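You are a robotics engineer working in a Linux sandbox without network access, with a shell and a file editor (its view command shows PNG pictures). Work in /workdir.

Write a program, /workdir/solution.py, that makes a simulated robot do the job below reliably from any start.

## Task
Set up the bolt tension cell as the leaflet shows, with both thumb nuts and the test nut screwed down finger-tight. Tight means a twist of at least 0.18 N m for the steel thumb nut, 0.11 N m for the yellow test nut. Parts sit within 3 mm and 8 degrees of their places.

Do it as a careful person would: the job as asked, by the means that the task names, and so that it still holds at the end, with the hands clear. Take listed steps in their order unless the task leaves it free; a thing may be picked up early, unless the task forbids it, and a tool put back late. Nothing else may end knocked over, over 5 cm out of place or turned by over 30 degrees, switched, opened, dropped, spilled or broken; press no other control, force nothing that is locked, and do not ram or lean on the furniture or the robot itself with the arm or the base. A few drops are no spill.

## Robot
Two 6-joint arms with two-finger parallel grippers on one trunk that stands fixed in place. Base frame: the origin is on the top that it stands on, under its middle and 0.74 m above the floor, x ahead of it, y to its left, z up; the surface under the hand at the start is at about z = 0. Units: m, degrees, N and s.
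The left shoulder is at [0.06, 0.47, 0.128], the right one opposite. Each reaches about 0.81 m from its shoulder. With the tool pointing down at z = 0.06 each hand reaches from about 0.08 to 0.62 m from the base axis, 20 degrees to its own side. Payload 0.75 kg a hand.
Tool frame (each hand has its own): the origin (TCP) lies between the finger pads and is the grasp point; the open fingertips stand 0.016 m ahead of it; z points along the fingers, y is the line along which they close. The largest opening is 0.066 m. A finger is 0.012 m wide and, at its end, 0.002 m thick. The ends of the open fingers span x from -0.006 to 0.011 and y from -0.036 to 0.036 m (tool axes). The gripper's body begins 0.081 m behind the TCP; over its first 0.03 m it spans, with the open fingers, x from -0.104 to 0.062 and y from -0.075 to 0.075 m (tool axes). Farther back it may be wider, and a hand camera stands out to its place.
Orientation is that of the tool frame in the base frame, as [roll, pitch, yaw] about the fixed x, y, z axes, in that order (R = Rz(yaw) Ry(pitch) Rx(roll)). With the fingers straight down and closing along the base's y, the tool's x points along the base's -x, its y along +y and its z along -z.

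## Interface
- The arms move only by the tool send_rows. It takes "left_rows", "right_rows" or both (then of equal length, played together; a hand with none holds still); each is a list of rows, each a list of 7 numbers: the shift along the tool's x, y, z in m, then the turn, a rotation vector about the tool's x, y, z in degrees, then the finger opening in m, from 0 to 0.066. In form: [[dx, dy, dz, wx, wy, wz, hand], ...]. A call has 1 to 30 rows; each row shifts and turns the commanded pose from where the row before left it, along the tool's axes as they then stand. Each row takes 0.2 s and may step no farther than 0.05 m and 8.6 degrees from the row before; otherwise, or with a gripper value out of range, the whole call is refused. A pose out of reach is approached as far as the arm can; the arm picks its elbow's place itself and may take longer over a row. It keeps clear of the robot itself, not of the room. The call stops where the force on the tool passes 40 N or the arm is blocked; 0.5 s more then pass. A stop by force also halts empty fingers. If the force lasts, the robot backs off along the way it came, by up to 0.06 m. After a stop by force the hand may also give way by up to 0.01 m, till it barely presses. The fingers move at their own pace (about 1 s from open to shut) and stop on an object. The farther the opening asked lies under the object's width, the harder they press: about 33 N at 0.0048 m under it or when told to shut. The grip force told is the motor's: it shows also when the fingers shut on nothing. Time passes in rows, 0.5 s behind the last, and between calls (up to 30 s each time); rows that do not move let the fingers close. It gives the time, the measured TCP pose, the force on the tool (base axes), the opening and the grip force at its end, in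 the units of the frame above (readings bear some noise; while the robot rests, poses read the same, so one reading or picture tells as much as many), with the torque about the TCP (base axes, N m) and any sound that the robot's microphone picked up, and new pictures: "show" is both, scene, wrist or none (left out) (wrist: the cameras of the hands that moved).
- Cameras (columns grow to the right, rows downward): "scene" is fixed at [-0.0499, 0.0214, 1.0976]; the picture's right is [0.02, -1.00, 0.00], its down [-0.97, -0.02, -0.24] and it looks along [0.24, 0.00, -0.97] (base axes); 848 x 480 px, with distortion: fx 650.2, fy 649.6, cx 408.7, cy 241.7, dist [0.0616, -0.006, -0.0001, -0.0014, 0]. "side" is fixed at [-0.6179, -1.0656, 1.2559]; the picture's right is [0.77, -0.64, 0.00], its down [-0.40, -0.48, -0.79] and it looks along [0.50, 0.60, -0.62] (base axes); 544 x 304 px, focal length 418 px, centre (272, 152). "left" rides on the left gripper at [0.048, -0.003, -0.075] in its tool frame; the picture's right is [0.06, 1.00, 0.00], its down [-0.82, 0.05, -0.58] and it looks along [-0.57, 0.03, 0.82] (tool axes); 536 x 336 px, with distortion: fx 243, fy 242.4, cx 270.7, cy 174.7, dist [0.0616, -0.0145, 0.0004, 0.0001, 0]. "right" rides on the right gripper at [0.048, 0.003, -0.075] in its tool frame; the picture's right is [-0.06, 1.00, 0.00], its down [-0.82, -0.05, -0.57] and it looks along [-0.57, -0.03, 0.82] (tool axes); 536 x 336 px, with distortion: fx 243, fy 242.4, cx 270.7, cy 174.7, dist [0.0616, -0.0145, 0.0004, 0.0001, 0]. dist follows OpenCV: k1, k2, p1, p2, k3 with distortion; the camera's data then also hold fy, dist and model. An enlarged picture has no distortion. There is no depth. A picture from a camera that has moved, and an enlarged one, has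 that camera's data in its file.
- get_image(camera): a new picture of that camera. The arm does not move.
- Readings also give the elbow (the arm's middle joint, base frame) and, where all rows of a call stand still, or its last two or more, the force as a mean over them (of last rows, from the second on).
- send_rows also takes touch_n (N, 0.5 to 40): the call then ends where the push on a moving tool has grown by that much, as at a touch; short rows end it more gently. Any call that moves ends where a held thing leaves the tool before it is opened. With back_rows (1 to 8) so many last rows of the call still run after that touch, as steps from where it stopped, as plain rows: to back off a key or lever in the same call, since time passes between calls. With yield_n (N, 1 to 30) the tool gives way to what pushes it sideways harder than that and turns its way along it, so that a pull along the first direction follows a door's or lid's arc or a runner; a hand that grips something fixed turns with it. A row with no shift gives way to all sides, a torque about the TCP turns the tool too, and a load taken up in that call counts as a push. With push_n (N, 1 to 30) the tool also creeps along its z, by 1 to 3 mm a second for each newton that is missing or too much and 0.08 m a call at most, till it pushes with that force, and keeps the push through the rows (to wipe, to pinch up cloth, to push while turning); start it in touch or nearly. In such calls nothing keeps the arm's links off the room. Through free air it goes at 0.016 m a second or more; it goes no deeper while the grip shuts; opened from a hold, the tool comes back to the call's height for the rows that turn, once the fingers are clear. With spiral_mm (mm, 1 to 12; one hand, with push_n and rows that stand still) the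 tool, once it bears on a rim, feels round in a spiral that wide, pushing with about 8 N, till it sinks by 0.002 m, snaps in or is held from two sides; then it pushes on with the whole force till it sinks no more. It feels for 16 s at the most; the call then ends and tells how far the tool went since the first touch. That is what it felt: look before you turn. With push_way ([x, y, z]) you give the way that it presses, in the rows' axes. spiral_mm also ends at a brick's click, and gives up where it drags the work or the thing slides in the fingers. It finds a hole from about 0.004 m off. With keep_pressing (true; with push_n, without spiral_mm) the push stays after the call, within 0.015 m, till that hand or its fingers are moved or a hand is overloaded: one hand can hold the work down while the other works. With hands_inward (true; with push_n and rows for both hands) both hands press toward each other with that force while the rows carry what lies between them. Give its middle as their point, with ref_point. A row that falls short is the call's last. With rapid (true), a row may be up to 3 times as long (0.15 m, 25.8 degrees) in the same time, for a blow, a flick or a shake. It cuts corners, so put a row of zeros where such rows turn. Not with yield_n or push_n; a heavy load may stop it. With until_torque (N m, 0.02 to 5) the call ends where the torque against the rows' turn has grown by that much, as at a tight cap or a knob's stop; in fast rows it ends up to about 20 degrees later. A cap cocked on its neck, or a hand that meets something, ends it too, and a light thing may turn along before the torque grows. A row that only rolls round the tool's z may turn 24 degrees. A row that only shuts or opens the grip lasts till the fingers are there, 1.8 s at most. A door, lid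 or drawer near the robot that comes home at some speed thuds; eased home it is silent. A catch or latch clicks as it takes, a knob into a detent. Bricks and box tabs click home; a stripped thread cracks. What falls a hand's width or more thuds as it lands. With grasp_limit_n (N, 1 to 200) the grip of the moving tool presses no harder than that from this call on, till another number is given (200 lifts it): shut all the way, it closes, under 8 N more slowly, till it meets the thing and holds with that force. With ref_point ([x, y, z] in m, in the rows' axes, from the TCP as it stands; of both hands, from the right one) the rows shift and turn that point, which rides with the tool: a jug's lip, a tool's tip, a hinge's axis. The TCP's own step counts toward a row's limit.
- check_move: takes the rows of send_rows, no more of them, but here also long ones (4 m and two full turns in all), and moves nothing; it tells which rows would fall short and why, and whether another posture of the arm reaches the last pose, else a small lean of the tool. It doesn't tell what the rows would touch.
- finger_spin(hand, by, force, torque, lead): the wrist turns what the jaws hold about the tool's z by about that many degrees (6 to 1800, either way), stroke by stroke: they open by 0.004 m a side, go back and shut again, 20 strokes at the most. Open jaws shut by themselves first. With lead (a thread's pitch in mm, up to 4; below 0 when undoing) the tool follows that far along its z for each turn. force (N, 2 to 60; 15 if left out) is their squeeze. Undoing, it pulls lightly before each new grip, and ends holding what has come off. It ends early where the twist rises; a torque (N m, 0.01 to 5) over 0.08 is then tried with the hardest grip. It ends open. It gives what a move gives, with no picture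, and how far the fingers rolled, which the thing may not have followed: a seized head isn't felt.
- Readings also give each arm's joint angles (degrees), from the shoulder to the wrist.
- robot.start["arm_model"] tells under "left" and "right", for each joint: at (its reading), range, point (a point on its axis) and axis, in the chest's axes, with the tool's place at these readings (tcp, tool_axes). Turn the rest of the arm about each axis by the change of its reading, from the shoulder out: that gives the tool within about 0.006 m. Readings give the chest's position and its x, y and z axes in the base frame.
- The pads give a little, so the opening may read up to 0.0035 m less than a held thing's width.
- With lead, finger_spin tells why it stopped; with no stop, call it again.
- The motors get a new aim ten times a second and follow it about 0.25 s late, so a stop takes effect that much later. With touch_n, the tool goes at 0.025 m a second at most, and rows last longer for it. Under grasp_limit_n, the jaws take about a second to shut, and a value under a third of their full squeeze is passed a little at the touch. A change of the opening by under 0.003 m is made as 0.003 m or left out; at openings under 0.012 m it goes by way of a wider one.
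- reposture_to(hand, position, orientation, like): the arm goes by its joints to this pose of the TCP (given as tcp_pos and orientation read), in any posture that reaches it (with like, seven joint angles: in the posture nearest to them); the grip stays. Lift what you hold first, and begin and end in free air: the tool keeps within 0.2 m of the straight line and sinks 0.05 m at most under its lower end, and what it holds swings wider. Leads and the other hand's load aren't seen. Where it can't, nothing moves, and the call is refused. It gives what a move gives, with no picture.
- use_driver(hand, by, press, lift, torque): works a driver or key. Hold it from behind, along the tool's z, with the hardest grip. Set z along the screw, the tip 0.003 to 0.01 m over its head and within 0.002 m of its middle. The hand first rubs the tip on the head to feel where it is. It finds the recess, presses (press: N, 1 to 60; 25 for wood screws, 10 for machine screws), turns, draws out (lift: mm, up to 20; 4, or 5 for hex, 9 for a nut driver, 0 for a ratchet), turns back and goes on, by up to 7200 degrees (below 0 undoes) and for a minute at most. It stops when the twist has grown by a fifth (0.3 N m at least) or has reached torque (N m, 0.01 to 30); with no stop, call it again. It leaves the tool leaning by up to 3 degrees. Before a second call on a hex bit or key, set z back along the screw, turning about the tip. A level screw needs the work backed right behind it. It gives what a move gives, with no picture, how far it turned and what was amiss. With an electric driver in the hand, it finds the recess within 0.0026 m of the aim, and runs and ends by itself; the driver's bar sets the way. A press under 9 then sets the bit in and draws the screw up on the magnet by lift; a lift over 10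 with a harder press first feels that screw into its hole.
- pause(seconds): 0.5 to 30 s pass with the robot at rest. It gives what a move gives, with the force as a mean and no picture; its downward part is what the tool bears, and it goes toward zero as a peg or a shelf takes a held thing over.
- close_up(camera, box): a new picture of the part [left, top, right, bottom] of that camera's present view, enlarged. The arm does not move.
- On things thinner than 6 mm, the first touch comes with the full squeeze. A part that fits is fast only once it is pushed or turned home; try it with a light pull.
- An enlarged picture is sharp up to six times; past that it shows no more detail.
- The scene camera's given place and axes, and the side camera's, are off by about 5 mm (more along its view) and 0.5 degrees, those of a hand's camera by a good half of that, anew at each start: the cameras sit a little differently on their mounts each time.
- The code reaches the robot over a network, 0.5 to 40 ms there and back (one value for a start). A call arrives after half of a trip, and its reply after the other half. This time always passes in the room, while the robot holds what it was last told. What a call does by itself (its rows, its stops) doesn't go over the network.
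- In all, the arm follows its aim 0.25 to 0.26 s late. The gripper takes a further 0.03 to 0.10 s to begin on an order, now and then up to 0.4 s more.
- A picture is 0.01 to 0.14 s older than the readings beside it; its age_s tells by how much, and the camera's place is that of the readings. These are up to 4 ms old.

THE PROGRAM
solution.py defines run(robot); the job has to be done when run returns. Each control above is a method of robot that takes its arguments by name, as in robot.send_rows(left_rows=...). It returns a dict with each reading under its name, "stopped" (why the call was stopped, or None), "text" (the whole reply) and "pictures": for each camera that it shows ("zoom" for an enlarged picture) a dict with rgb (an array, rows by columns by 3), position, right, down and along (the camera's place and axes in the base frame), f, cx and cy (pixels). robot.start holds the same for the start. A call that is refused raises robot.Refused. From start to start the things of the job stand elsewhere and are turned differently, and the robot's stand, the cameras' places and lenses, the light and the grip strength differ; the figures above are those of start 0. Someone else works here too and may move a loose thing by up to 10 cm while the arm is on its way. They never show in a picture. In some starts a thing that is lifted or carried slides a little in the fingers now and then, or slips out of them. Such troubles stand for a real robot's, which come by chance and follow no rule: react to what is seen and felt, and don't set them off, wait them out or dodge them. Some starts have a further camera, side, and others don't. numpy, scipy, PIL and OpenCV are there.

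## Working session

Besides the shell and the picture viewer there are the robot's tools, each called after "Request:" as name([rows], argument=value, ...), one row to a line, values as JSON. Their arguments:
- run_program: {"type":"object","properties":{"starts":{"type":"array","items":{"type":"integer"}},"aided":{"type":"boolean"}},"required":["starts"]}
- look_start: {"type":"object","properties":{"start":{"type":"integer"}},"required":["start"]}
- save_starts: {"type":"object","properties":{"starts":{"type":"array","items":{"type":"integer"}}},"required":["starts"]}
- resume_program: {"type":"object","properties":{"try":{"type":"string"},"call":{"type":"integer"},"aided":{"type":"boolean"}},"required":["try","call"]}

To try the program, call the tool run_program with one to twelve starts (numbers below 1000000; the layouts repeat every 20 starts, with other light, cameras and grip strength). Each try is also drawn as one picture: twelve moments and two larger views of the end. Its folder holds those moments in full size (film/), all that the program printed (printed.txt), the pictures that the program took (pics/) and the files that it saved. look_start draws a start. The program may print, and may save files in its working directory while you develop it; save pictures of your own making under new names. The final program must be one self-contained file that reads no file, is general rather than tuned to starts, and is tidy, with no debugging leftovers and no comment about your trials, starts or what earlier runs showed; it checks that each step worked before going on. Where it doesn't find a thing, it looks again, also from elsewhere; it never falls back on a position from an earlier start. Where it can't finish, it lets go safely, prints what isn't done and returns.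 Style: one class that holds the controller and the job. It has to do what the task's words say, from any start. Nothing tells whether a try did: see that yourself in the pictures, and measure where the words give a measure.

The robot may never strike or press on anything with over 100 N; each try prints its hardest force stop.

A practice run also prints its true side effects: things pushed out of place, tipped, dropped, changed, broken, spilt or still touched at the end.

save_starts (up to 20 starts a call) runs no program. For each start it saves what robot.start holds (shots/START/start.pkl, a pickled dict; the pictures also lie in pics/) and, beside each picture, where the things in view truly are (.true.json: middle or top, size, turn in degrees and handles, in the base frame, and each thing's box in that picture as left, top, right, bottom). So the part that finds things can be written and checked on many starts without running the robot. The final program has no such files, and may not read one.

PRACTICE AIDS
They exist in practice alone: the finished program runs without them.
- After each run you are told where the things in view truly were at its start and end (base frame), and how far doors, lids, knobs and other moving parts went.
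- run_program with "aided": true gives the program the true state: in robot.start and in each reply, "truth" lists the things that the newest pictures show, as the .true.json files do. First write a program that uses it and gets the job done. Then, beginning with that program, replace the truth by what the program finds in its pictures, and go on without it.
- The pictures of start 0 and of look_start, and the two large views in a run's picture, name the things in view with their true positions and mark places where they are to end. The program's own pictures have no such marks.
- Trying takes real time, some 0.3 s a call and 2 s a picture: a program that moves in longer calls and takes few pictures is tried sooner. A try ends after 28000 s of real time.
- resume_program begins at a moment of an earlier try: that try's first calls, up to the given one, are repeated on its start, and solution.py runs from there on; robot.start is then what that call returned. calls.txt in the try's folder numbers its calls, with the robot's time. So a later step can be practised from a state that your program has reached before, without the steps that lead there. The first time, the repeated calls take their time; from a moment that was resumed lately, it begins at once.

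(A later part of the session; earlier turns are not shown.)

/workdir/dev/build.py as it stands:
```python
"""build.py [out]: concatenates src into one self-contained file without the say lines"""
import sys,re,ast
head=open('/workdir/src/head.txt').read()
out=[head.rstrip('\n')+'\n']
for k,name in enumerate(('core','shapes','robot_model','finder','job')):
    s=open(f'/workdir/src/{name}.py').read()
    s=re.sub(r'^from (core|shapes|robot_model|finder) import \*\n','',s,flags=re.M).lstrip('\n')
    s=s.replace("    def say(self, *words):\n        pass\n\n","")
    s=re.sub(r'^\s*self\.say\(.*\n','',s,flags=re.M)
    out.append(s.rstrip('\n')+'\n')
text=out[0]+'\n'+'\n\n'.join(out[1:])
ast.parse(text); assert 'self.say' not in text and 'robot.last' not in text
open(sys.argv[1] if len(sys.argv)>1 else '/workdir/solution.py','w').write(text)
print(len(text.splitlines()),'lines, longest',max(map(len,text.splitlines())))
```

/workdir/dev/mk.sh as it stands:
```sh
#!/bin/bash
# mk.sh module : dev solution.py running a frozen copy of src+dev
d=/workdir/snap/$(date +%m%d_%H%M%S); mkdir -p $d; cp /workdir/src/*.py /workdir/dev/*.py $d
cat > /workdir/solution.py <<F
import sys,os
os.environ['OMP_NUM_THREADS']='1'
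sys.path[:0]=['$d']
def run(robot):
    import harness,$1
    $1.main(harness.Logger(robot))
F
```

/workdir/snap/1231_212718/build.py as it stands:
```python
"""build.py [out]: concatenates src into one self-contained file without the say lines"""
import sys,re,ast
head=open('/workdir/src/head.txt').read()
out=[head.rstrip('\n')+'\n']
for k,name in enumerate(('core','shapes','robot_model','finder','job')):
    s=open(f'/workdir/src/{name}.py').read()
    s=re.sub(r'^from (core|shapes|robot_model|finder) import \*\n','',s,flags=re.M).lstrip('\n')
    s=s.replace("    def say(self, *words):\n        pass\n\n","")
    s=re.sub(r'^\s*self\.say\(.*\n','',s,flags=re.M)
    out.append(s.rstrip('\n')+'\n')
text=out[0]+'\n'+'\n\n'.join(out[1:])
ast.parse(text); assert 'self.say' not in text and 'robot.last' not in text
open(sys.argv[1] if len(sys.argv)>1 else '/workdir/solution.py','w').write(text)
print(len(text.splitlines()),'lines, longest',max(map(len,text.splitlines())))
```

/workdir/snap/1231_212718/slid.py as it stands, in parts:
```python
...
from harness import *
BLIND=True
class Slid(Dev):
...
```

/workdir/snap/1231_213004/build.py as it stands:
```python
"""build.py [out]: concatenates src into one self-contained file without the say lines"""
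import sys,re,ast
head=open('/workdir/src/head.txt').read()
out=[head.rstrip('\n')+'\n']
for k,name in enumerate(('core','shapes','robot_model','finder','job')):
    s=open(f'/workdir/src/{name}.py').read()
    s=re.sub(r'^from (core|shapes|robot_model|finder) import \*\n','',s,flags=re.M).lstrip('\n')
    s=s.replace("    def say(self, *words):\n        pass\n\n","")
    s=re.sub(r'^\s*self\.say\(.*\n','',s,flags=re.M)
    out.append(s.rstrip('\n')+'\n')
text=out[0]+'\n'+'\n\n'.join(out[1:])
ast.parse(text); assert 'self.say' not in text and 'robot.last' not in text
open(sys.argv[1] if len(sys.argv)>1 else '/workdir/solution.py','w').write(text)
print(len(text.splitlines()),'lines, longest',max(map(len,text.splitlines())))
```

```bash
cd /workdir && sed -i 's/^BLIND=True/BLIND=False/' dev/slid.py && dev/mk.sh slid
```

```text
(no output)
```

Request:
resume_program(try="035_start518", call=128)

```text
start 518: the program ran to its end; ended at 295 s after 62 calls; force stops 0; side effects: none; picture: runs/039_start518/film.png
truly, at the start (base frame, m): bolt head holder middle [0.213, -0.015, 0.024], turned 162.0 degrees; yellow test bolt middle [0.399, 0.001, 0.046], turned -42.0 degrees; load cell ring middle [0.452, 0.217, 0.019], turned -4.0 degrees; cell spacer sleeve middle [0.312, 0.164, 0.031], turned -19.0 degrees; cell spacer sleeve middle [0.218, -0.215, 0.031], turned -35.0 degrees; bearing plate middle [0.365, -0.235, 0.025], turned -90.0 degrees; brass bolt bush middle [0.333, 0.353, 0.024], turned -179.0 degrees; hardened washer middle [0.27, -0.185, 0.023], turned -90.0 degrees; steel thumb nut middle [0.28, 0.294, 0.02], turned -153.0 degrees; steel thumb nut middle [0.189, -0.295, 0.02], turned -151.0 degrees; yellow test nut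 middle [0.454, -0.298, 0.009], turned 89.0 degrees; tension cell base middle [0.31, -0.035, 0.05], turned -90.0 degrees; tension cell work board middle [0.31, -0.035, 0.013], turned -90.0 degrees; tension cell leaflet middle [0.545, -0.035, 0.133], turned -90.0 degrees
truly, at the end (base frame, m): bolt head holder middle [0.31, -0.035, 0.036], turned 90.0 degrees; yellow test bolt middle [0.31, -0.034, 0.074], turned -30.0 degrees; load cell ring middle [0.452, 0.217, 0.019], turned -4.0 degrees; cell spacer sleeve middle [0.312, 0.164, 0.031], turned -19.0 degrees; cell spacer sleeve middle [0.218, -0.215, 0.031], turned -35.0 degrees; bearing plate middle [0.365, -0.235, 0.025], turned -90.0 degrees; brass bolt bush middle [0.333, 0.353, 0.024], turned -179.0 degrees; hardened washer middle [0.27, -0.185, 0.023], turned -90.0 degrees; steel thumb nut middle [0.28, 0.294, 0.02], turned -153.0 degrees; steel thumb nut middle [0.189, -0.295, 0.02], turned -151.0 degrees; yellow test nut middle [0.454, -0.298, 0.009], turned 89.0 degrees; orange cloth middle [0.279, -0.532, 0.022], its own corners [[0.346, -0.505, 0.017], [0.326, -0.617, 0.022], [0.333, -0.561, 0.052], [0.242, -0.446, 0.001]], 22% lying open
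first: a pose is out of the left arm's reach
Not done: ring, sleeve, sleeve, plate, thumb nut, thumb nut, bush, washer, test nut
```

```bash
cd /workdir && cp final_033.py solution.py; for r in runs/038_start518 runs/039_start518; do echo == $r; cut -c1-170 $r/say.txt | grep -v "creep\|still\|look "; done
```

```text
== runs/038_start518
[6]   blind
[6] !! recover  None
[6] == checkpoint recover t 214.9 cpu 2
[11]   blind
[20]   inspect bolt -0.01 [ 0.07 -0.87 -0.03  0.46 -0.33 -7.57]
[20]   resting -0.01 [ 0.32 -0.09 -2.07 -0.38  0.19 -0.25]
[20] !! recover  None
[20] == checkpoint recover t 235.4 cpu 4
[25] board [318.09 -28.     0.  ] (0.7723005049893259, 684)
[35]    blob [431.98 351.96] False None
[36]    blob [ 224.01 -447.95] False None
[37]    blob [242.01 263.97] False ('bolt', 0.62, np.float64(3.49), 93)
[37]  found bolt [256.94 253.37  19.58] 93 0.62
[37] == checkpoint bolt t 246.7 cpu 7
[37] plan bolt move left 8.2 [-70.2   -7.27 153.94  79.76  32.03  79.76] [-54.23  21.37 113.46 -86.26  39.49 120.25] [236.16  -5.88  49.8 ]
[43]   inspect bolt 0.59 [-0.02 -0.   -0.01 -0.05  0.02 -0.05]
[43]   rival 0.57 7.4 7.7 93
[46]   inspect bolt 0.57 [-0.   -0.01  0.05 -0.01  0.02  0.02]
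[48]  grasp miss [-0.43  0.3  -1.04 -0.2   0.05  0.  ]
[49]  width 10.9 12
[52]   held 0.6 [ 0.54 -0.85  1.8  -0.13 -0.07  0.8 ]
[57]   held 0.69 [ 0.04  0.12  0.37  0.08 -0.89 -0.27]
[64]   inspect bolt 0.5 [ 0.03  0.18  0.55  5.94 -1.21  0.31]
[64]   resting 0.49 [ 0.06  0.25 -6.38 -5.72  1.2  -0.26]
[64]  released bolt [-31.34 -74.3   45.76   0.03  -0.02   0.81]
[64]  found bolt [236.86  -4.55  45.76] 0 0.62
[64] plan bolt direct right 0.01 [69.18 32.88 74.3  -0.04 72.83  8.62] [59.94 32.03 70.23  0.   77.74  0.18] [311.03 -36.19  73.8 ]
[71]   inspect bolt 0.59 [ 0.  0.  0. -0.  0.  0.]
[71]   rival 0.28 0.7 7.0 11
[74]   inspect bolt 0.57 [-0.    0.    0.   -0.   -0.   -0.01]
[75]  grasp miss [-0.2   0.02  0.63 -0.03 -0.23 -0.11]
[76]  width 10.9 12
[79]   held 0.58 [ 0.1  -0.08 -0.03  0.08  0.08  0.06]
[83]   held 0.68 [ 0.64  0.18 -0.78  0.31 -0.76  0.37]
[86]   held 0.71 [-0.03 -0.11 -0.23 -0.28  0.27 -0.31]
[90]   held 0.71 [-0.01 -0.02  0.02 -0.04  0.01  0.01]
[91]   dipped [ 0.67  0.63 -1.49 -0.06  0.3  -0.08]
[92]   pressed [0.12 0.32 1.05 0.15 0.05 0.07] [-1.6, -0.2, 7.8]
[97]   inspect bolt 0.69 [ 0.02  0.02 -0.09 -0.01 -0.01  0.02]
[97]   resting 0.76 [ 0.38  0.59 -0.61  0.63 -0.33  0.46]
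[97]  released bolt [-0.76 -0.   73.81 -0.04 -0.    0.44]
== runs/039_start518
[6]   held 0.7 [ -5.37   5.75  31.88 -10.76 -17.82   4.21]
[10]   held 0.69 [ 0.29 -0.09 -0.46  0.19  0.09 -0.02]
[10] !! recover  None
[10] == checkpoint recover t 225.1 cpu 8
[15]   held 0.67 [ 0.09 -0.05 -0.19  0.18 -0.02 -0.12]
[22]   inspect bolt 0.73 [ 0.    0.01  0.01  0.   -0.   -0.01]
[22]   resting 0.73 [ 0.16 -0.1  -0.85 -0.    0.1   0.01]
[22]  released bolt [-270.41  -14.67   45.81    0.27    0.24   89.98]
[22]  found bolt [297.48 234.27  45.81] 0 0.82
[24] board [317.94 -27.96   0.  ] (0.7727689624826156, 684)
[34] == checkpoint bolt t 248.1 cpu 12
[34] plan bolt direct left 0.33 [-44.9   -0.89 126.01   0.25  45.09   0.22] [-62.86  38.55  59.38  -2.24  72.31  12.88] [311.03 -36.19  73.8 ]
[38]   inspect bolt 0.64 [-0.02  0.09  0.16  0.03 -0.01  0.04]
[38]   rival 0.33 1.8 8.8 11
[41]   inspect bolt 0.63 [-0.05  0.05  0.12 -0.01 -0.   -0.01]
[42]  grasp miss [ 0.3  -0.31  1.03 -0.07 -0.06  0.08]
[43]  width 10.6 12
[46]   held 0.61 [-0.23  0.04  0.07  0.11  0.19  0.27]
[50]   held 0.69 [-0.07  0.02  0.18  0.03  0.18 -0.02]
[53]   held 0.69 [-0.11 -0.07  0.11 -0.14  0.1   0.01]
[54]   dipped [-0.08  0.43 -2.26  0.08  0.15  0.09]
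[55]   pressed [-0.31 -0.01 -1.13  0.01  0.04  0.13] [-0.2, -0.4, 6.9]
[60]   inspect bolt 0.71 [-0.01  0.04  0.07 -0.02 -0.    0.04]
[60]   resting 0.71 [-0.    0.01  0.02 -0.   -0.   -0.  ]
[60]  released bolt [-0.41 -0.46 73.8  -0.    0.   59.9 ]
```

```bash
cd /workdir && ./py dev/build.py && python3 dev/lint.py solution.py; cp solution.py final_040.py; diff final_033.py solution.py; ls runs | sed 's/.*start//' | sort -n | uniq | awk '$1>=600' | head
```

```text
1882 lines, longest 120
unused top {'run'}
unused methods []
unused methods ['__init__']
attrs never read {None}
7a8
> from contextlib import suppress
1201a1203,1208
>     def hanging(self, arm, back=0):
>         """The grip if the held part has slid down till only the fingertips hold it, or `back` less far."""
>         tool, part = self.true_pose(arm), self.held_pose(arm)
>         slide = apply(part, arm.held.kind.hull)[:, 2].max() - apply(tool, GRIP_POINT)[2]
>         return inverse(tool) @ raised(part, back - max(slide, 0))
> 
1203c1210,1211
<         """Measures how the part sits in the fingers, where it may have slid or swung."""
---
>         """Measures how the part sits in the fingers, where it may have slid or swung, even out to their tips.
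>         A part that cannot be made out is taken to hang from there, which keeps it off the other things."""
1211a1220,1225
>         if part.match < SEEN:
>             grips = [self.hanging(arm, back) for back in np.arange(-3, arm.held.kind.depth, 3)]
>             slides = [tool @ nudge(np.array([0, 0, 0, lean, swing, 0]) * DEG, GRIP_POINT) @ grip
>                       for grip in grips for lean in range(-12, 13, 6) for swing in range(-24, 25, 6)]
>             slid = best_fit(views, arm.held.shape, slides, spread(2, 1.5, 2, 4, 4, 5, tool))
>             part = slid if slid.match > max(part.match + 0.1, SEEN) else part
1212a1227
>             arm.grip = self.hanging(arm)
1668c1683,1684
<         self.look(arm, None, self.held_pose(arm)[:3, 3], 80)
---
>         with suppress(Trouble):
>             self.look(arm, None, self.held_pose(arm)[:3, 3], 80)
1669a1686
>         tool = raised(tool, max(BOARD_TOP - apply(tool, points)[:, 2].min(), 0))
```

Request:
run_program(starts=[600,601,603,606,608,610,612,613,616,617,618,619], aided=false)

```text
start 600: the program ran to its end; ended at 1045 s after 669 calls; force stops 0; side effects: none; picture: runs/040_start600/film.png
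truly, at the start (base frame, m): bolt head holder middle [0.168, 0.168, 0.019], turned 2.0 degrees; yellow test bolt middle [0.402, 0.067, 0.046], turned 132.0 degrees; load cell ring middle [0.403, 0.197, 0.023], turned -78.0 degrees; cell spacer sleeve middle [0.307, 0.167, 0.031], turned -9.0 degrees; cell spacer sleeve middle [0.276, -0.348, 0.031], turned 38.0 degrees; bearing plate middle [0.365, -0.235, 0.025], turned -90.0 degrees; brass bolt bush middle [0.402, 0.353, 0.024], turned 101.0 degrees; hardened washer middle [0.27, -0.185, 0.023], turned -90.0 degrees; steel thumb nut middle [0.244, 0.314, 0.02], turned -86.0 degrees; steel thumb nut middle [0.204, -0.161, 0.02], turned -172.0 degrees; yellow test nut middle [0.402, -0.419, 0.017], turned -136.0 degrees; tension cell base middle [0.31, -0.035, 0.05], turned -90.0 degrees; tension cell work board middle [0.31, -0.035, 0.013], turned -90.0 degrees; tension cell leaflet middle [0.545, -0.035, 0.133], turned -90.0 degrees
truly, at the end (base frame, m): bolt head holder middle [0.31, -0.035, 0.036], turned 90.0 degrees; yellow test bolt middle [0.31, -0.035, 0.074], turned 85.0 degrees; load cell ring middle [0.311, -0.036, 0.059], turned -108.0 degrees; cell spacer sleeve middle [0.311, 0.02, 0.053], turned -23.0 degrees; cell spacer sleeve middle [0.311, -0.09, 0.053], turned 67.0 degrees; bearing plate middle [0.311, -0.035, 0.076], turned -90.0 degrees; brass bolt bush middle [0.31, -0.035, 0.082], turned 63.0 degrees; hardened washer middle [0.31, -0.035, 0.096], turned -89.0 degrees; steel thumb nut middle [0.311, 0.02, 0.089], turned -89.0 degrees; steel thumb nut middle [0.311, -0.09, 0.089], turned -156.0 degrees; yellow test nut middle [0.31, -0.035, 0.103], turned 54.0 degrees; orange cloth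 middle [0.279, -0.532, 0.022], its own corners [[0.346, -0.505, 0.017], [0.326, -0.617, 0.022], [0.333, -0.561, 0.052], [0.242, -0.446, 0.001]], 22% lying open
The cell is built and its three nuts are tight.

start 601: the program ran to its end; ended at 1058 s after 676 calls; force stops 0; side effects: none; picture: runs/040_start601/film.png
truly, at the start (base frame, m): bolt head holder middle [0.211, 0.219, 0.024], turned 20.0 degrees; yellow test bolt middle [0.414, 0.097, 0.046], turned -3.0 degrees; load cell ring middle [0.398, 0.199, 0.023], turned 41.0 degrees; cell spacer sleeve middle [0.279, 0.126, 0.031], turned 130.0 degrees; cell spacer sleeve middle [0.201, -0.148, 0.031], turned -48.0 degrees; bearing plate middle [0.365, -0.235, 0.025], turned -90.0 degrees; brass bolt bush middle [0.314, 0.341, 0.024], turned 57.0 degrees; hardened washer middle [0.27, -0.185, 0.023], turned -90.0 degrees; steel thumb nut middle [0.201, 0.281, 0.02], turned 65.0 degrees; steel thumb nut middle [0.233, -0.404, 0.02], turned 6.0 degrees; yellow test nut middle [0.416, -0.308, 0.017], turned -131.0 degrees; tension cell base middle [0.31, -0.035, 0.05], turned -90.0 degrees; tension cell work board middle [0.31, -0.035, 0.013], turned -90.0 degrees; tension cell leaflet middle [0.545, -0.035, 0.133], turned -90.0 degrees
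truly, at the end (base frame, m): bolt head holder middle [0.31, -0.035, 0.036], turned -91.0 degrees; yellow test bolt middle [0.31, -0.035, 0.074], turned -37.0 degrees; load cell ring middle [0.31, -0.035, 0.059], turned 21.0 degrees; cell spacer sleeve middle [0.31, 0.02, 0.053], turned 125.0 degrees; cell spacer sleeve middle [0.31, -0.089, 0.053], turned -64.0 degrees; bearing plate middle [0.31, -0.035, 0.076], turned -90.0 degrees; brass bolt bush middle [0.31, -0.035, 0.082], turned 27.0 degrees; hardened washer middle [0.311, -0.035, 0.096], turned -79.0 degrees; steel thumb nut middle [0.31, 0.02, 0.089], turned 70.0 degrees; steel thumb nut middle [0.31, -0.09, 0.089], turned 67.0 degrees; yellow test nut middle [0.31, -0.035, 0.103], turned -9.0 degrees; orange cloth middle [0.279, -0.532, 0.022], its own corners [[0.346, -0.505, 0.017], [0.326, -0.617, 0.022], [0.333, -0.561, 0.052], [0.242, -0.446, 0.001]], 22% lying open
The cell is built and its three nuts are tight.

start 603: the program ran to its end; ended at 1074 s after 703 calls; force stops 0; side effects: none; picture: runs/040_start603/film.png
truly, at the start (base frame, m): bolt head holder middle [0.193, -0.027, 0.024], turned 88.0 degrees; yellow test bolt middle [0.42, 0.163, 0.046], turned -161.0 degrees; load cell ring middle [0.365, 0.286, 0.023], turned 18.0 degrees; cell spacer sleeve middle [0.232, 0.029, 0.031], turned -40.0 degrees; cell spacer sleeve middle [0.224, -0.384, 0.031], turned -50.0 degrees; bearing plate middle [0.365, -0.235, 0.025], turned -90.0 degrees; brass bolt bush middle [0.342, 0.349, 0.024], turned 26.0 degrees; hardened washer middle [0.27, -0.185, 0.023], turned -90.0 degrees; steel thumb nut middle [0.295, 0.362, 0.02], turned 126.0 degrees; steel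 thumb nut middle [0.259, -0.327, 0.02], turned -42.0 degrees; yellow test nut middle [0.415, -0.266, 0.017], turned -95.0 degrees; tension cell base middle [0.31, -0.035, 0.05], turned -90.0 degrees; tension cell work board middle [0.31, -0.035, 0.013], turned -90.0 degrees; tension cell leaflet middle [0.545, -0.035, 0.133], turned -90.0 degrees
truly, at the end (base frame, m): bolt head holder middle [0.311, -0.034, 0.036], turned 89.0 degrees; yellow test bolt middle [0.311, -0.034, 0.074], turned 143.0 degrees; load cell ring middle [0.311, -0.034, 0.059], turned -17.0 degrees; cell spacer sleeve middle [0.311, 0.022, 0.053], turned -25.0 degrees; cell spacer sleeve middle [0.311, -0.089, 0.053], turned -21.0 degrees; bearing plate middle [0.311, -0.034, 0.076], turned -90.0 degrees; brass bolt bush middle [0.311, -0.034, 0.082], turned -17.0 degrees; hardened washer middle [0.311, -0.034, 0.096], turned -90.0 degrees; steel thumb nut middle [0.311, 0.021, 0.089], turned 110.0 degrees; steel thumb nut middle [0.311, -0.089, 0.089], turned -10.0 degrees; yellow test nut middle [0.311, -0.033, 0.103], turned -10.0 degrees; orange cloth middle [0.279, -0.532, 0.022], its own corners [[0.346, -0.505, 0.017], [0.326, -0.617, 0.022], [0.333, -0.561, 0.052], [0.242, -0.446, 0.001]], 22% lying open
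The cell is built and its three nuts are tight.

start 606: the program ran to its end; ended at 1168 s after 832 calls; force stops 0; side effects: none; picture: runs/040_start606/film.png
truly, at the start (base frame, m): bolt head holder middle [0.261, 0.15, 0.024], turned 29.0 degrees; yellow test bolt middle [0.419, 0.174, 0.046], turned -24.0 degrees; load cell ring middle [0.456, 0.294, 0.018], turned -152.0 degrees; cell spacer sleeve middle [0.184, -0.002, 0.031], turned -116.0 degrees; cell spacer sleeve middle [0.188, -0.217, 0.031], turned -177.0 degrees; bearing plate middle [0.365, -0.235, 0.025], turned -90.0 degrees; brass bolt bush middle [0.337, 0.303, 0.024], turned 30.0 degrees; hardened washer middle [0.27, -0.185, 0.023], turned -90.0 degrees; steel thumb nut middle [0.255, 0.337, 0.02], turned 138.0 degrees; steel thumb nut middle [0.271, -0.142, 0.02], turned 167.0 degrees; yellow test nut middle [0.438, -0.391, 0.017], turned 33.0 degrees; tension cell base middle [0.31, -0.035, 0.05], turned -90.0 degrees; tension cell work board middle [0.31, -0.035, 0.013], turned -90.0 degrees; tension cell leaflet middle [0.545, -0.035, 0.133], turned -90.0 degrees
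truly, at the end (base frame, m): bolt head holder middle [0.31, -0.035, 0.036], turned 90.0 degrees; yellow test bolt middle [0.31, -0.035, 0.075], turned -36.0 degrees; load cell ring middle [0.31, -0.035, 0.06], turned 143.0 degrees; cell spacer sleeve middle [0.311, -0.09, 0.053], turned -113.0 degrees; cell spacer sleeve middle [0.311, 0.02, 0.053], turned -164.0 degrees; bearing plate middle [0.31, -0.035, 0.076], turned -90.0 degrees; brass bolt bush middle [0.31, -0.035, 0.083], turned 5.0 degrees; hardened washer middle [0.311, -0.035, 0.097], turned -95.0 degrees; steel thumb nut middle [0.311, 0.02, 0.089], turned 132.0 degrees; steel thumb nut middle [0.311, -0.09, 0.089], turned 168.0 degrees; yellow test nut middle [0.31, -0.036, 0.104], turned -128.0 degrees; orange cloth middle [0.279, -0.532, 0.021], its own corners [[0.346, -0.505, 0.017], [0.326, -0.617, 0.022], [0.333, -0.561, 0.052], [0.238, -0.441, 0.001]], 22% lying open
sleeve: the right arm stopped: stopped in row 9 (right hand): the held thing left the tool; the commanded pose is now the measured one
sleeve: the sleeve is not where it was expected
The cell is built and its three nuts are tight.

start 608: the program ran to its end; ended at 1120 s after 741 calls; force stops 0; side effects: none; picture: runs/040_start608/film.png
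truly, at the start (base frame, m): bolt head holder middle [0.251, 0.094, 0.024], turned -95.0 degrees; yellow test bolt middle [0.42, 0.034, 0.046], turned -101.0 degrees; load cell ring middle [0.348, 0.364, 0.023], turned -107.0 degrees; cell spacer sleeve middle [0.157, 0.095, 0.009], turned -90.0 degrees; cell spacer sleeve middle [0.219, -0.323, 0.031], turned -50.0 degrees; bearing plate middle [0.365, -0.235, 0.025], turned -90.0 degrees; brass bolt bush middle [0.4, 0.208, 0.024], turned 108.0 degrees; hardened washer middle [0.27, -0.185, 0.023], turned -90.0 degrees; steel thumb nut middle [0.254, 0.288, 0.02], turned -167.0 degrees; steel thumb nut middle [0.212, -0.223, 0.02], turned 23.0 degrees; yellow test nut middle [0.36, -0.419, 0.017], turned 143.0 degrees; tension cell base middle [0.31, -0.035, 0.05], turned -90.0 degrees; tension cell work board middle [0.31, -0.035, 0.013], turned -90.0 degrees; tension cell leaflet middle [0.548, -0.056, 0.133], turned -91.0 degrees
truly, at the end (base frame, m): bolt head holder middle [0.311, -0.035, 0.036], turned -91.0 degrees; yellow test bolt middle [0.31, -0.035, 0.074], turned -97.0 degrees; load cell ring middle [0.31, -0.035, 0.059], turned -154.0 degrees; cell spacer sleeve middle [0.311, 0.02, 0.053], turned 115.0 degrees; cell spacer sleeve middle [0.31, -0.09, 0.053], turned -34.0 degrees; bearing plate middle [0.311, -0.035, 0.076], turned -90.0 degrees; brass bolt bush middle [0.311, -0.035, 0.082], turned 89.0 degrees; hardened washer middle [0.311, -0.035, 0.096], turned -95.0 degrees; steel thumb nut middle [0.311, 0.02, 0.089], turned -156.0 degrees; steel thumb nut middle [0.31, -0.09, 0.089], turned 39.0 degrees; yellow test nut middle [0.31, -0.035, 0.103], turned -7.0 degrees; orange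 cloth middle [0.279, -0.532, 0.022], its own corners [[0.346, -0.505, 0.017], [0.326, -0.617, 0.022], [0.333, -0.561, 0.052], [0.242, -0.446, 0.001]], 22% lying open
The cell is built and its three nuts are tight.

start 610: the program ran to its end; ended at 1061 s after 680 calls; force stops 0; side effects: none; picture: runs/040_start610/film.png
truly, at the start (base frame, m): bolt head holder middle [0.247, 0.254, 0.024], turned -141.0 degrees; yellow test bolt middle [0.404, 0.029, 0.046], turned -158.0 degrees; load cell ring middle [0.455, 0.26, 0.018], turned -165.0 degrees; cell spacer sleeve middle [0.198, 0.226, 0.031], turned 32.0 degrees; cell spacer sleeve middle [0.234, -0.23, 0.031], turned 160.0 degrees; bearing plate middle [0.365, -0.235, 0.025], turned -90.0 degrees; brass bolt bush middle [0.31, 0.283, 0.024], turned -85.0 degrees; hardened washer middle [0.27, -0.185, 0.023], turned -90.0 degrees; steel thumb nut middle [0.188, 0.268, 0.02], turned 180.0 degrees; steel thumb nut middle [0.237, -0.354, 0.02], turned -113.0 degrees; yellow test nut middle [0.433, -0.42, 0.017], turned 97.0 degrees; tension cell base middle [0.31, -0.035, 0.05], turned -90.0 degrees; tension cell work board middle [0.31, -0.035, 0.013], turned -90.0 degrees; tension cell leaflet middle [0.545, -0.035, 0.133], turned -90.0 degrees
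truly, at the end (base frame, m): bolt head holder middle [0.311, -0.034, 0.036], turned -91.0 degrees; yellow test bolt middle [0.311, -0.034, 0.074], turned -157.0 degrees; load cell ring middle [0.311, -0.034, 0.059], turned 130.0 degrees; cell spacer sleeve middle [0.311, 0.021, 0.053], turned 35.0 degrees; cell spacer sleeve middle [0.31, -0.089, 0.053], turned 158.0 degrees; bearing plate middle [0.311, -0.034, 0.076], turned -90.0 degrees; brass bolt bush middle [0.311, -0.034, 0.082], turned -109.0 degrees; hardened washer middle [0.311, -0.034, 0.096], turned -93.0 degrees; steel thumb nut middle [0.311, 0.021, 0.089], turned -161.0 degrees; steel thumb nut middle [0.311, -0.089, 0.089], turned -69.0 degrees; yellow test nut middle [0.311, -0.034, 0.103], turned -71.0 degrees; orange cloth middle [0.279, -0.532, 0.022], its own corners [[0.346, -0.505, 0.017], [0.326, -0.617, 0.022], [0.333, -0.561, 0.052], [0.242, -0.446, 0.001]], 22% lying open
The cell is built and its three nuts are tight.

start 612: the program ran to its end; ended at 1235 s after 908 calls; force stops 0; side effects: none; picture: runs/040_start612/film.png
truly, at the start (base frame, m): bolt head holder middle [0.343, 0.206, 0.024], turned -168.0 degrees; yellow test bolt middle [0.394, 0.19, 0.046], turned 144.0 degrees; load cell ring middle [0.311, 0.398, 0.023], turned -112.0 degrees; cell spacer sleeve middle [0.193, 0.028, 0.031], turned 24.0 degrees; cell spacer sleeve middle [0.259, -0.244, 0.031], turned -54.0 degrees; bearing plate middle [0.365, -0.185, 0.025], turned -90.0 degrees; brass bolt bush middle [0.402, 0.378, 0.024], turned -99.0 degrees; hardened washer middle [0.27, -0.135, 0.023], turned -90.0 degrees; steel thumb nut middle [0.298, 0.338, 0.02], turned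 47.0 degrees; steel thumb nut middle [0.324, -0.306, 0.02], turned -156.0 degrees; yellow test nut middle [0.389, -0.367, 0.017], turned 24.0 degrees; tension cell base middle [0.31, 0.015, 0.05], turned -90.0 degrees; tension cell work board middle [0.31, 0.015, 0.013], turned -90.0 degrees; tension cell leaflet middle [0.545, 0.015, 0.133], turned -90.0 degrees
truly, at the end (base frame, m): bolt head holder middle [0.311, 0.014, 0.036], turned 89.0 degrees; yellow test bolt middle [0.311, 0.014, 0.074], turned 144.0 degrees; load cell ring middle [0.311, 0.014, 0.059], turned -156.0 degrees; cell spacer sleeve middle [0.311, 0.069, 0.053], turned 37.0 degrees; cell spacer sleeve middle [0.31, -0.041, 0.053], turned 162.0 degrees; bearing plate middle [0.31, 0.014, 0.076], turned -90.0 degrees; brass bolt bush middle [0.311, 0.014, 0.082], turned -151.0 degrees; hardened washer middle [0.31, 0.014, 0.096], turned -158.0 degrees; steel thumb nut middle [0.311, 0.069, 0.089], turned 37.0 degrees; steel thumb nut middle [0.311, -0.041, 0.089], turned -107.0 degrees; yellow test nut middle [0.311, 0.014, 0.103], turned -123.0 degrees; orange cloth middle [0.279, -0.482, 0.022], its own corners [[0.346, -0.455, 0.017], [0.326, -0.567, 0.022], [0.333, -0.511, 0.052], [0.242, -0.396, 0.001]], 22% lying open
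sleeve: the right arm stopped: stopped in row 11 (right hand): the held thing left the tool; the commanded pose is now the measured one
sleeve: the right hand did not get a proper grip
The cell is built and its three nuts are tight.

start 613: the program ran to its end; ended at 1034 s after 659 calls; force stops 0; side effects: none; picture: runs/040_start613/film.png
truly, at the start (base frame, m): bolt head holder middle [0.186, -0.002, 0.024], turned 39.0 degrees; yellow test bolt middle [0.42, 0.174, 0.046], turned -118.0 degrees; load cell ring middle [0.451, 0.282, 0.019], turned 121.0 degrees; cell spacer sleeve middle [0.307, 0.117, 0.031], turned 57.0 degrees; cell spacer sleeve middle [0.185, -0.232, 0.031], turned 42.0 degrees; bearing plate middle [0.365, -0.235, 0.025], turned -90.0 degrees; brass bolt bush middle [0.327, 0.327, 0.024], turned 27.0 degrees; hardened washer middle [0.27, -0.185, 0.023], turned -90.0 degrees; steel thumb nut middle [0.214, 0.269, 0.02], turned -102.0 degrees; steel thumb nut middle [0.253, -0.348, 0.02], turned 76.0 degrees; yellow test nut middle [0.374, -0.38, 0.017], turned 38.0 degrees; tension cell base middle [0.31, -0.035, 0.05], turned -90.0 degrees; tension cell work board middle [0.31, -0.035, 0.013], turned -90.0 degrees; tension cell leaflet middle [0.545, -0.035, 0.133], turned -90.0 degrees
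truly, at the end (base frame, m): bolt head holder middle [0.311, -0.034, 0.036], turned 89.0 degrees; yellow test bolt middle [0.311, -0.034, 0.075], turned -156.0 degrees; load cell ring middle [0.311, -0.033, 0.06], turned 62.0 degrees; cell spacer sleeve middle [0.311, 0.021, 0.053], turned 56.0 degrees; cell spacer sleeve middle [0.311, -0.089, 0.053], turned 40.0 degrees; bearing plate middle [0.311, -0.035, 0.076], turned -90.0 degrees; brass bolt bush middle [0.311, -0.034, 0.083], turned -16.0 degrees; hardened washer middle [0.31, -0.034, 0.097], turned -90.0 degrees; steel thumb nut middle [0.311, 0.021, 0.089], turned -86.0 degrees; steel thumb nut middle [0.311, -0.089, 0.089], turned 119.0 degrees; yellow test nut middle [0.31, -0.033, 0.104], turned -127.0 degrees; orange cloth middle [0.279, -0.532, 0.022], its own corners [[0.346, -0.505, 0.017], [0.326, -0.617, 0.022], [0.333, -0.561, 0.052], [0.242, -0.446, 0.001]], 22% lying open
The cell is built and its three nuts are tight.

start 616: the program ran to its end; ended at 1141 s after 726 calls; force stops 0; side effects: none; picture: runs/040_start616/film.png
truly, at the start (base frame, m): bolt head holder middle [0.225, 0.022, 0.024], turned -54.0 degrees; yellow test bolt middle [0.382, 0.011, 0.046], turned 77.0 degrees; load cell ring middle [0.394, 0.233, 0.023], turned -178.0 degrees; cell spacer sleeve middle [0.19, 0.115, 0.031], turned 110.0 degrees; cell spacer sleeve middle [0.208, -0.296, 0.031], turned 31.0 degrees; bearing plate middle [0.365, -0.235, 0.025], turned -90.0 degrees; brass bolt bush middle [0.364, 0.358, 0.024], turned 155.0 degrees; hardened washer middle [0.27, -0.185, 0.023], turned -90.0 degrees; steel thumb nut middle [0.299, 0.359, 0.02], turned 159.0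 degrees; steel thumb nut middle [0.212, -0.188, 0.02], turned -74.0 degrees; yellow test nut middle [0.429, -0.308, 0.017], turned 163.0 degrees; tension cell base middle [0.31, -0.035, 0.05], turned -90.0 degrees; tension cell work board middle [0.31, -0.035, 0.013], turned -90.0 degrees; tension cell leaflet middle [0.545, -0.022, 0.133], turned -90.0 degrees
truly, at the end (base frame, m): bolt head holder middle [0.311, -0.034, 0.036], turned -91.0 degrees; yellow test bolt middle [0.311, -0.034, 0.075], turned 83.0 degrees; load cell ring middle [0.311, -0.034, 0.059], turned 147.0 degrees; cell spacer sleeve middle [0.311, 0.021, 0.053], turned 121.0 degrees; cell spacer sleeve middle [0.311, -0.09, 0.053], turned 45.0 degrees; bearing plate middle [0.311, -0.035, 0.076], turned -90.0 degrees; brass bolt bush middle [0.311, -0.035, 0.082], turned 170.0 degrees; hardened washer middle [0.311, -0.034, 0.096], turned -85.0 degrees; steel thumb nut middle [0.311, 0.021, 0.089], turned 147.0 degrees; steel thumb nut middle [0.311, -0.089, 0.089], turned -58.0 degrees; yellow test nut middle [0.312, -0.034, 0.104], turned -10.0 degrees; orange cloth middle [0.279, -0.532, 0.022], its own corners [[0.346, -0.505, 0.017], [0.326, -0.617, 0.022], [0.333, -0.561, 0.052], [0.242, -0.446, 0.001]], 22% lying open
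bush: the left arm stopped: stopped in row 8 (left hand): the held thing left the tool; the commanded pose is now the measured one
The cell is built and its three nuts are tight.

start 617: the program ran to its end; ended at 1100 s after 732 calls; force stops 0; side effects: none; picture: runs/040_start617/film.png
truly, at the start (base frame, m): bolt head holder middle [0.245, 0.255, 0.024], turned 66.0 degrees; yellow test bolt middle [0.384, -0.125, 0.046], turned -5.0 degrees; load cell ring middle [0.398, 0.219, 0.023], turned 85.0 degrees; cell spacer sleeve middle [0.29, 0.16, 0.031], turned -52.0 degrees; cell spacer sleeve middle [0.24, -0.369, 0.031], turned -149.0 degrees; bearing plate middle [0.365, -0.235, 0.025], turned -90.0 degrees; brass bolt bush middle [0.405, 0.322, 0.024], turned 116.0 degrees; hardened washer middle [0.27, -0.185, 0.023], turned -90.0 degrees; steel thumb nut middle [0.265, 0.345, 0.02], turned 16.0 degrees; steel thumb nut middle [0.217, -0.28, 0.02], turned 51.0 degrees; yellow test nut middle [0.363, -0.382, 0.017], turned -154.0 degrees; tension cell base middle [0.31, -0.035, 0.05], turned -90.0 degrees; tension cell work board middle [0.31, -0.035, 0.013], turned -90.0 degrees; tension cell leaflet middle [0.549, -0.03, 0.133], turned -90.0 degrees
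truly, at the end (base frame, m): bolt head holder middle [0.311, -0.035, 0.036], turned 89.0 degrees; yellow test bolt middle [0.311, -0.034, 0.074], turned 23.0 degrees; load cell ring middle [0.31, -0.035, 0.059], turned 53.0 degrees; cell spacer sleeve middle [0.31, 0.021, 0.053], turned -55.0 degrees; cell spacer sleeve middle [0.31, -0.09, 0.053], turned -115.0 degrees; bearing plate middle [0.31, -0.035, 0.076], turned -90.0 degrees; brass bolt bush middle [0.31, -0.035, 0.082], turned 74.0 degrees; hardened washer middle [0.311, -0.034, 0.096], turned -93.0 degrees; steel thumb nut middle [0.311, 0.02, 0.089], turned 8.0 degrees; steel thumb nut middle [0.31, -0.09, 0.089], turned 81.0 degrees; yellow test nut middle [0.311, -0.034, 0.103], turned 50.0 degrees; orange cloth middle [0.279, -0.532, 0.022], its own corners [[0.346, -0.505, 0.017], [0.326, -0.617, 0.022], [0.333, -0.561, 0.052], [0.242, -0.446, 0.001]], 22% lying open
thumb nut: the thumb nut is not where it was expected
The cell is built and its three nuts are tight.

start 618: the program ran to its end; ended at 1145 s after 735 calls; force stops 0; side effects: none; picture: runs/040_start618/film.png
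truly, at the start (base frame, m): bolt head holder middle [0.213, -0.015, 0.024], turned 162.0 degrees; yellow test bolt middle [0.399, 0.001, 0.046], turned -42.0 degrees; load cell ring middle [0.452, 0.217, 0.019], turned -4.0 degrees; cell spacer sleeve middle [0.312, 0.164, 0.031], turned -19.0 degrees; cell spacer sleeve middle [0.218, -0.215, 0.031], turned -35.0 degrees; bearing plate middle [0.365, -0.235, 0.025], turned -90.0 degrees; brass bolt bush middle [0.333, 0.353, 0.024], turned -179.0 degrees; hardened washer middle [0.27, -0.185, 0.023], turned -90.0 degrees; steel thumb nut middle [0.28, 0.294, 0.02], turned -153.0 degrees; steel thumb nut middle [0.189, -0.295, 0.02], turned -151.0 degrees; yellow test nut middle [0.454, -0.298, 0.009], turned 89.0 degrees; tension cell base middle [0.31, -0.035, 0.05], turned -90.0 degrees; tension cell work board middle [0.31, -0.035, 0.013], turned -90.0 degrees; tension cell leaflet middle [0.545, -0.035, 0.133], turned -90.0 degrees
truly, at the end (base frame, m): bolt head holder middle [0.31, -0.035, 0.036], turned 90.0 degrees; yellow test bolt middle [0.31, -0.035, 0.074], turned -35.0 degrees; load cell ring middle [0.311, -0.036, 0.059], turned -50.0 degrees; cell spacer sleeve middle [0.311, 0.019, 0.053], turned -35.0 degrees; cell spacer sleeve middle [0.311, -0.091, 0.053], turned -34.0 degrees; bearing plate middle [0.31, -0.036, 0.076], turned -90.0 degrees; brass bolt bush middle [0.311, -0.035, 0.082], turned 99.0 degrees; hardened washer middle [0.311, -0.035, 0.096], turned -90.0 degrees; steel thumb nut middle [0.311, 0.02, 0.089], turned -154.0 degrees; steel thumb nut middle [0.311, -0.09, 0.089], turned -146.0 degrees; yellow test nut middle [0.31, -0.035, 0.103], turned 117.0 degrees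; orange cloth middle [0.279, -0.532, 0.022], its own corners [[0.346, -0.505, 0.017], [0.326, -0.617, 0.022], [0.333, -0.561, 0.052], [0.242, -0.446, 0.001]], 22% lying open
bush: the bush is not where it was expected
The cell is built and its three nuts are tight.

start 619: the program ran to its end; ended at 1152 s after 741 calls; force stops 0; side effects: none; picture: runs/040_start619/film.png
truly, at the start (base frame, m): bolt head holder middle [0.188, -0.012, 0.024], turned 28.0 degrees; yellow test bolt middle [0.387, -0.005, 0.046], turned 53.0 degrees; load cell ring middle [0.418, 0.175, 0.023], turned -74.0 degrees; cell spacer sleeve middle [0.187, -0.071, 0.031], turned -139.0 degrees; cell spacer sleeve middle [0.266, -0.19, 0.031], turned 145.0 degrees; bearing plate middle [0.365, -0.285, 0.025], turned -90.0 degrees; brass bolt bush middle [0.472, 0.245, 0.011], turned 91.0 degrees; hardened washer middle [0.27, -0.235, 0.023], turned -90.0 degrees; steel thumb nut middle [0.268, 0.24, 0.02], turned -166.0 degrees; steel thumb nut middle [0.203, -0.235, 0.02], turned 52.0 degrees; yellow test nut middle [0.45, -0.388, 0.009], turned -92.0 degrees; tension cell base middle [0.31, -0.085, 0.05], turned -90.0 degrees; tension cell work board middle [0.31, -0.085, 0.013], turned -90.0 degrees; tension cell leaflet middle [0.547, -0.091, 0.133], turned -90.0 degrees
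truly, at the end (base frame, m): bolt head holder middle [0.311, -0.084, 0.036], turned 89.0 degrees; yellow test bolt middle [0.311, -0.084, 0.075], turned 24.0 degrees; load cell ring middle [0.311, -0.084, 0.059], turned -73.0 degrees; cell spacer sleeve middle [0.31, -0.029, 0.053], turned -154.0 degrees; cell spacer sleeve middle [0.31, -0.139, 0.053], turned 145.0 degrees; bearing plate middle [0.31, -0.085, 0.076], turned -90.0 degrees; brass bolt bush middle [0.311, -0.084, 0.082], turned 169.0 degrees; hardened washer middle [0.311, -0.084, 0.096], turned -78.0 degrees; steel thumb nut middle [0.311, -0.029, 0.089], turned 174.0 degrees; steel thumb nut middle [0.311, -0.139, 0.089], turned 60.0 degrees; yellow test nut middle [0.311, -0.083, 0.104], turned 50.0 degrees; orange cloth middle [0.279, -0.582, 0.022], its own corners [[0.346, -0.555, 0.017], [0.326, -0.667, 0.022], [0.333, -0.611, 0.052], [0.242, -0.496, 0.001]], 22% lying open
The cell is built and its three nuts are tight.
```

View /workdir/runs/040_start606/film.png

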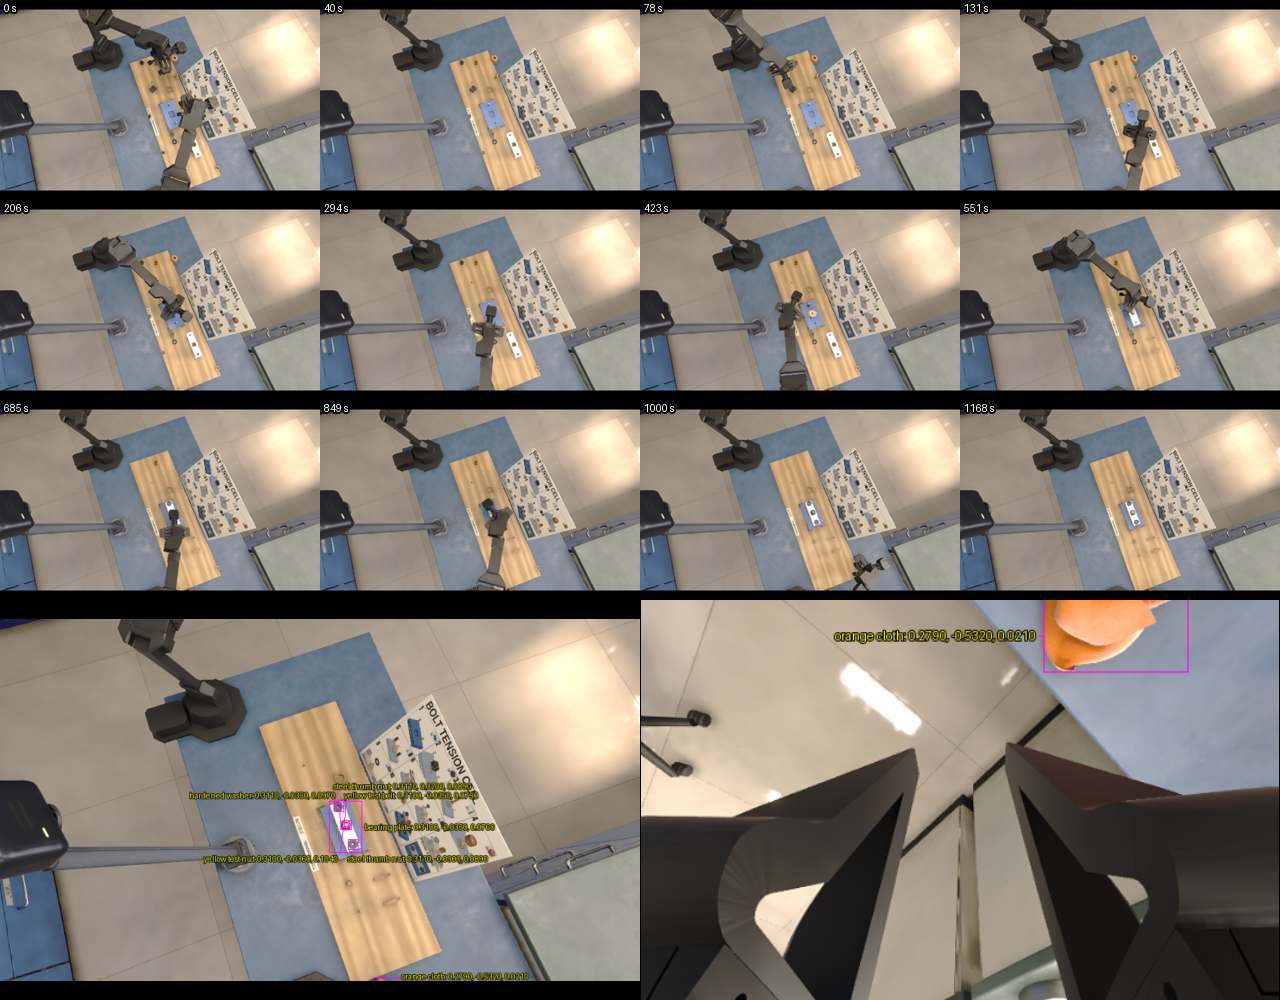

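View /workdir/runs/040_start612/film.png

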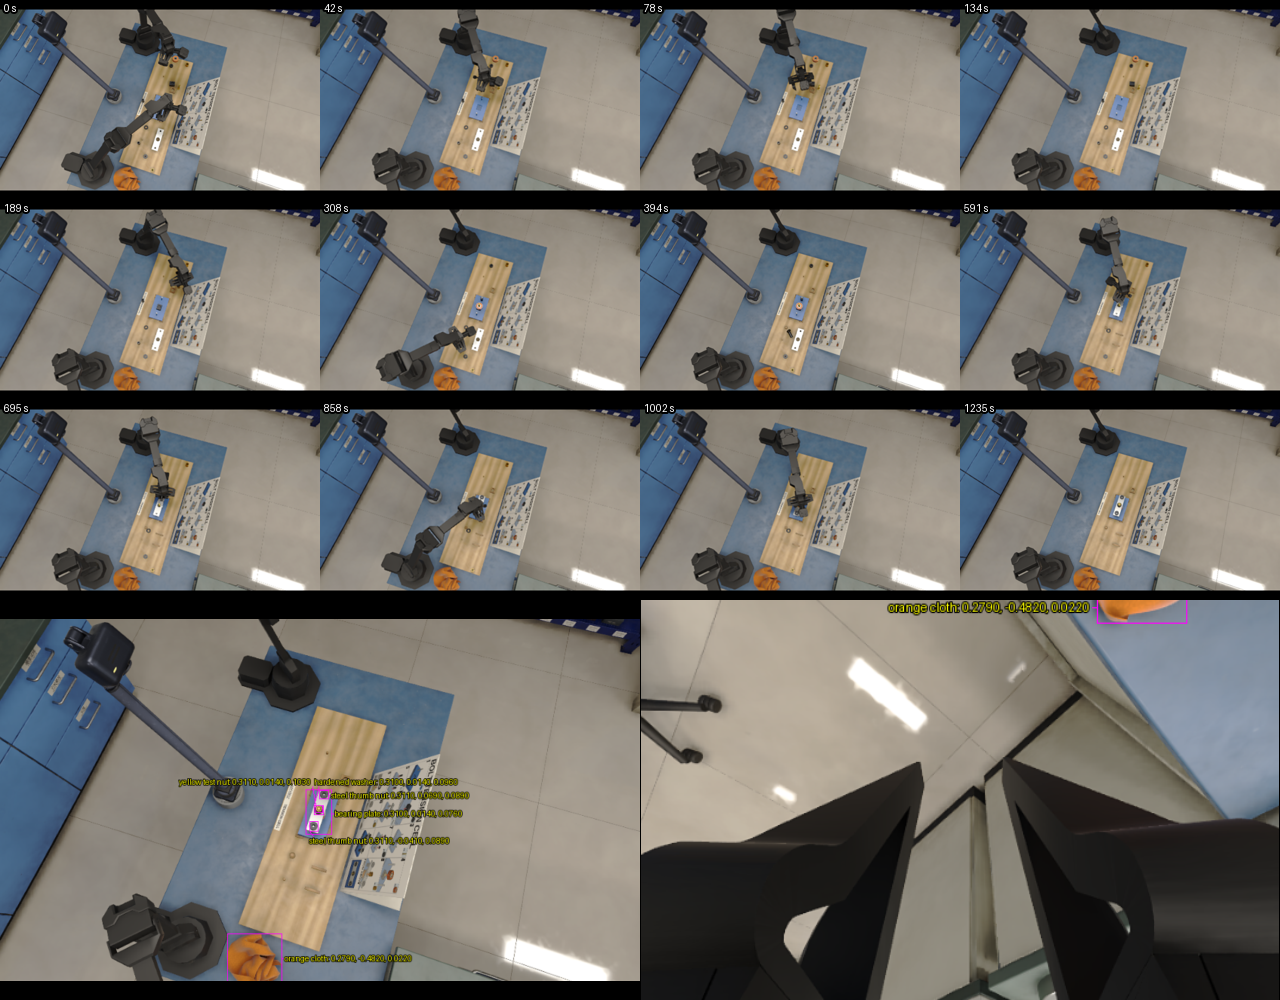

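```bash
cd /workdir && cmp solution.py final_040.py && cmp solution.py runs/040_start619/solution.py && echo "final file = file that ran"; grep -nE "open\(|pickle|workdir|truth|imwrite|#.*(trial|start [0-9]|run [0-9])" solution.py; cat runs/040_start6*/printed.txt | cut -c1-70 | sort | uniq -c
```

```text
final file = file that ran
     12 The cell is built and its three nuts are tight.
      1 bush: the bush is not where it was expected
      1 bush: the left arm stopped: stopped in row 8 (left hand): the held thi
      1 sleeve: the right arm stopped: stopped in row 11 (right hand): the hel
      1 sleeve: the right arm stopped: stopped in row 9 (right hand): the held
      1 sleeve: the right hand did not get a proper grip
      1 sleeve: the sleeve is not where it was expected
      1 thumb nut: the thumb nut is not where it was expected
```

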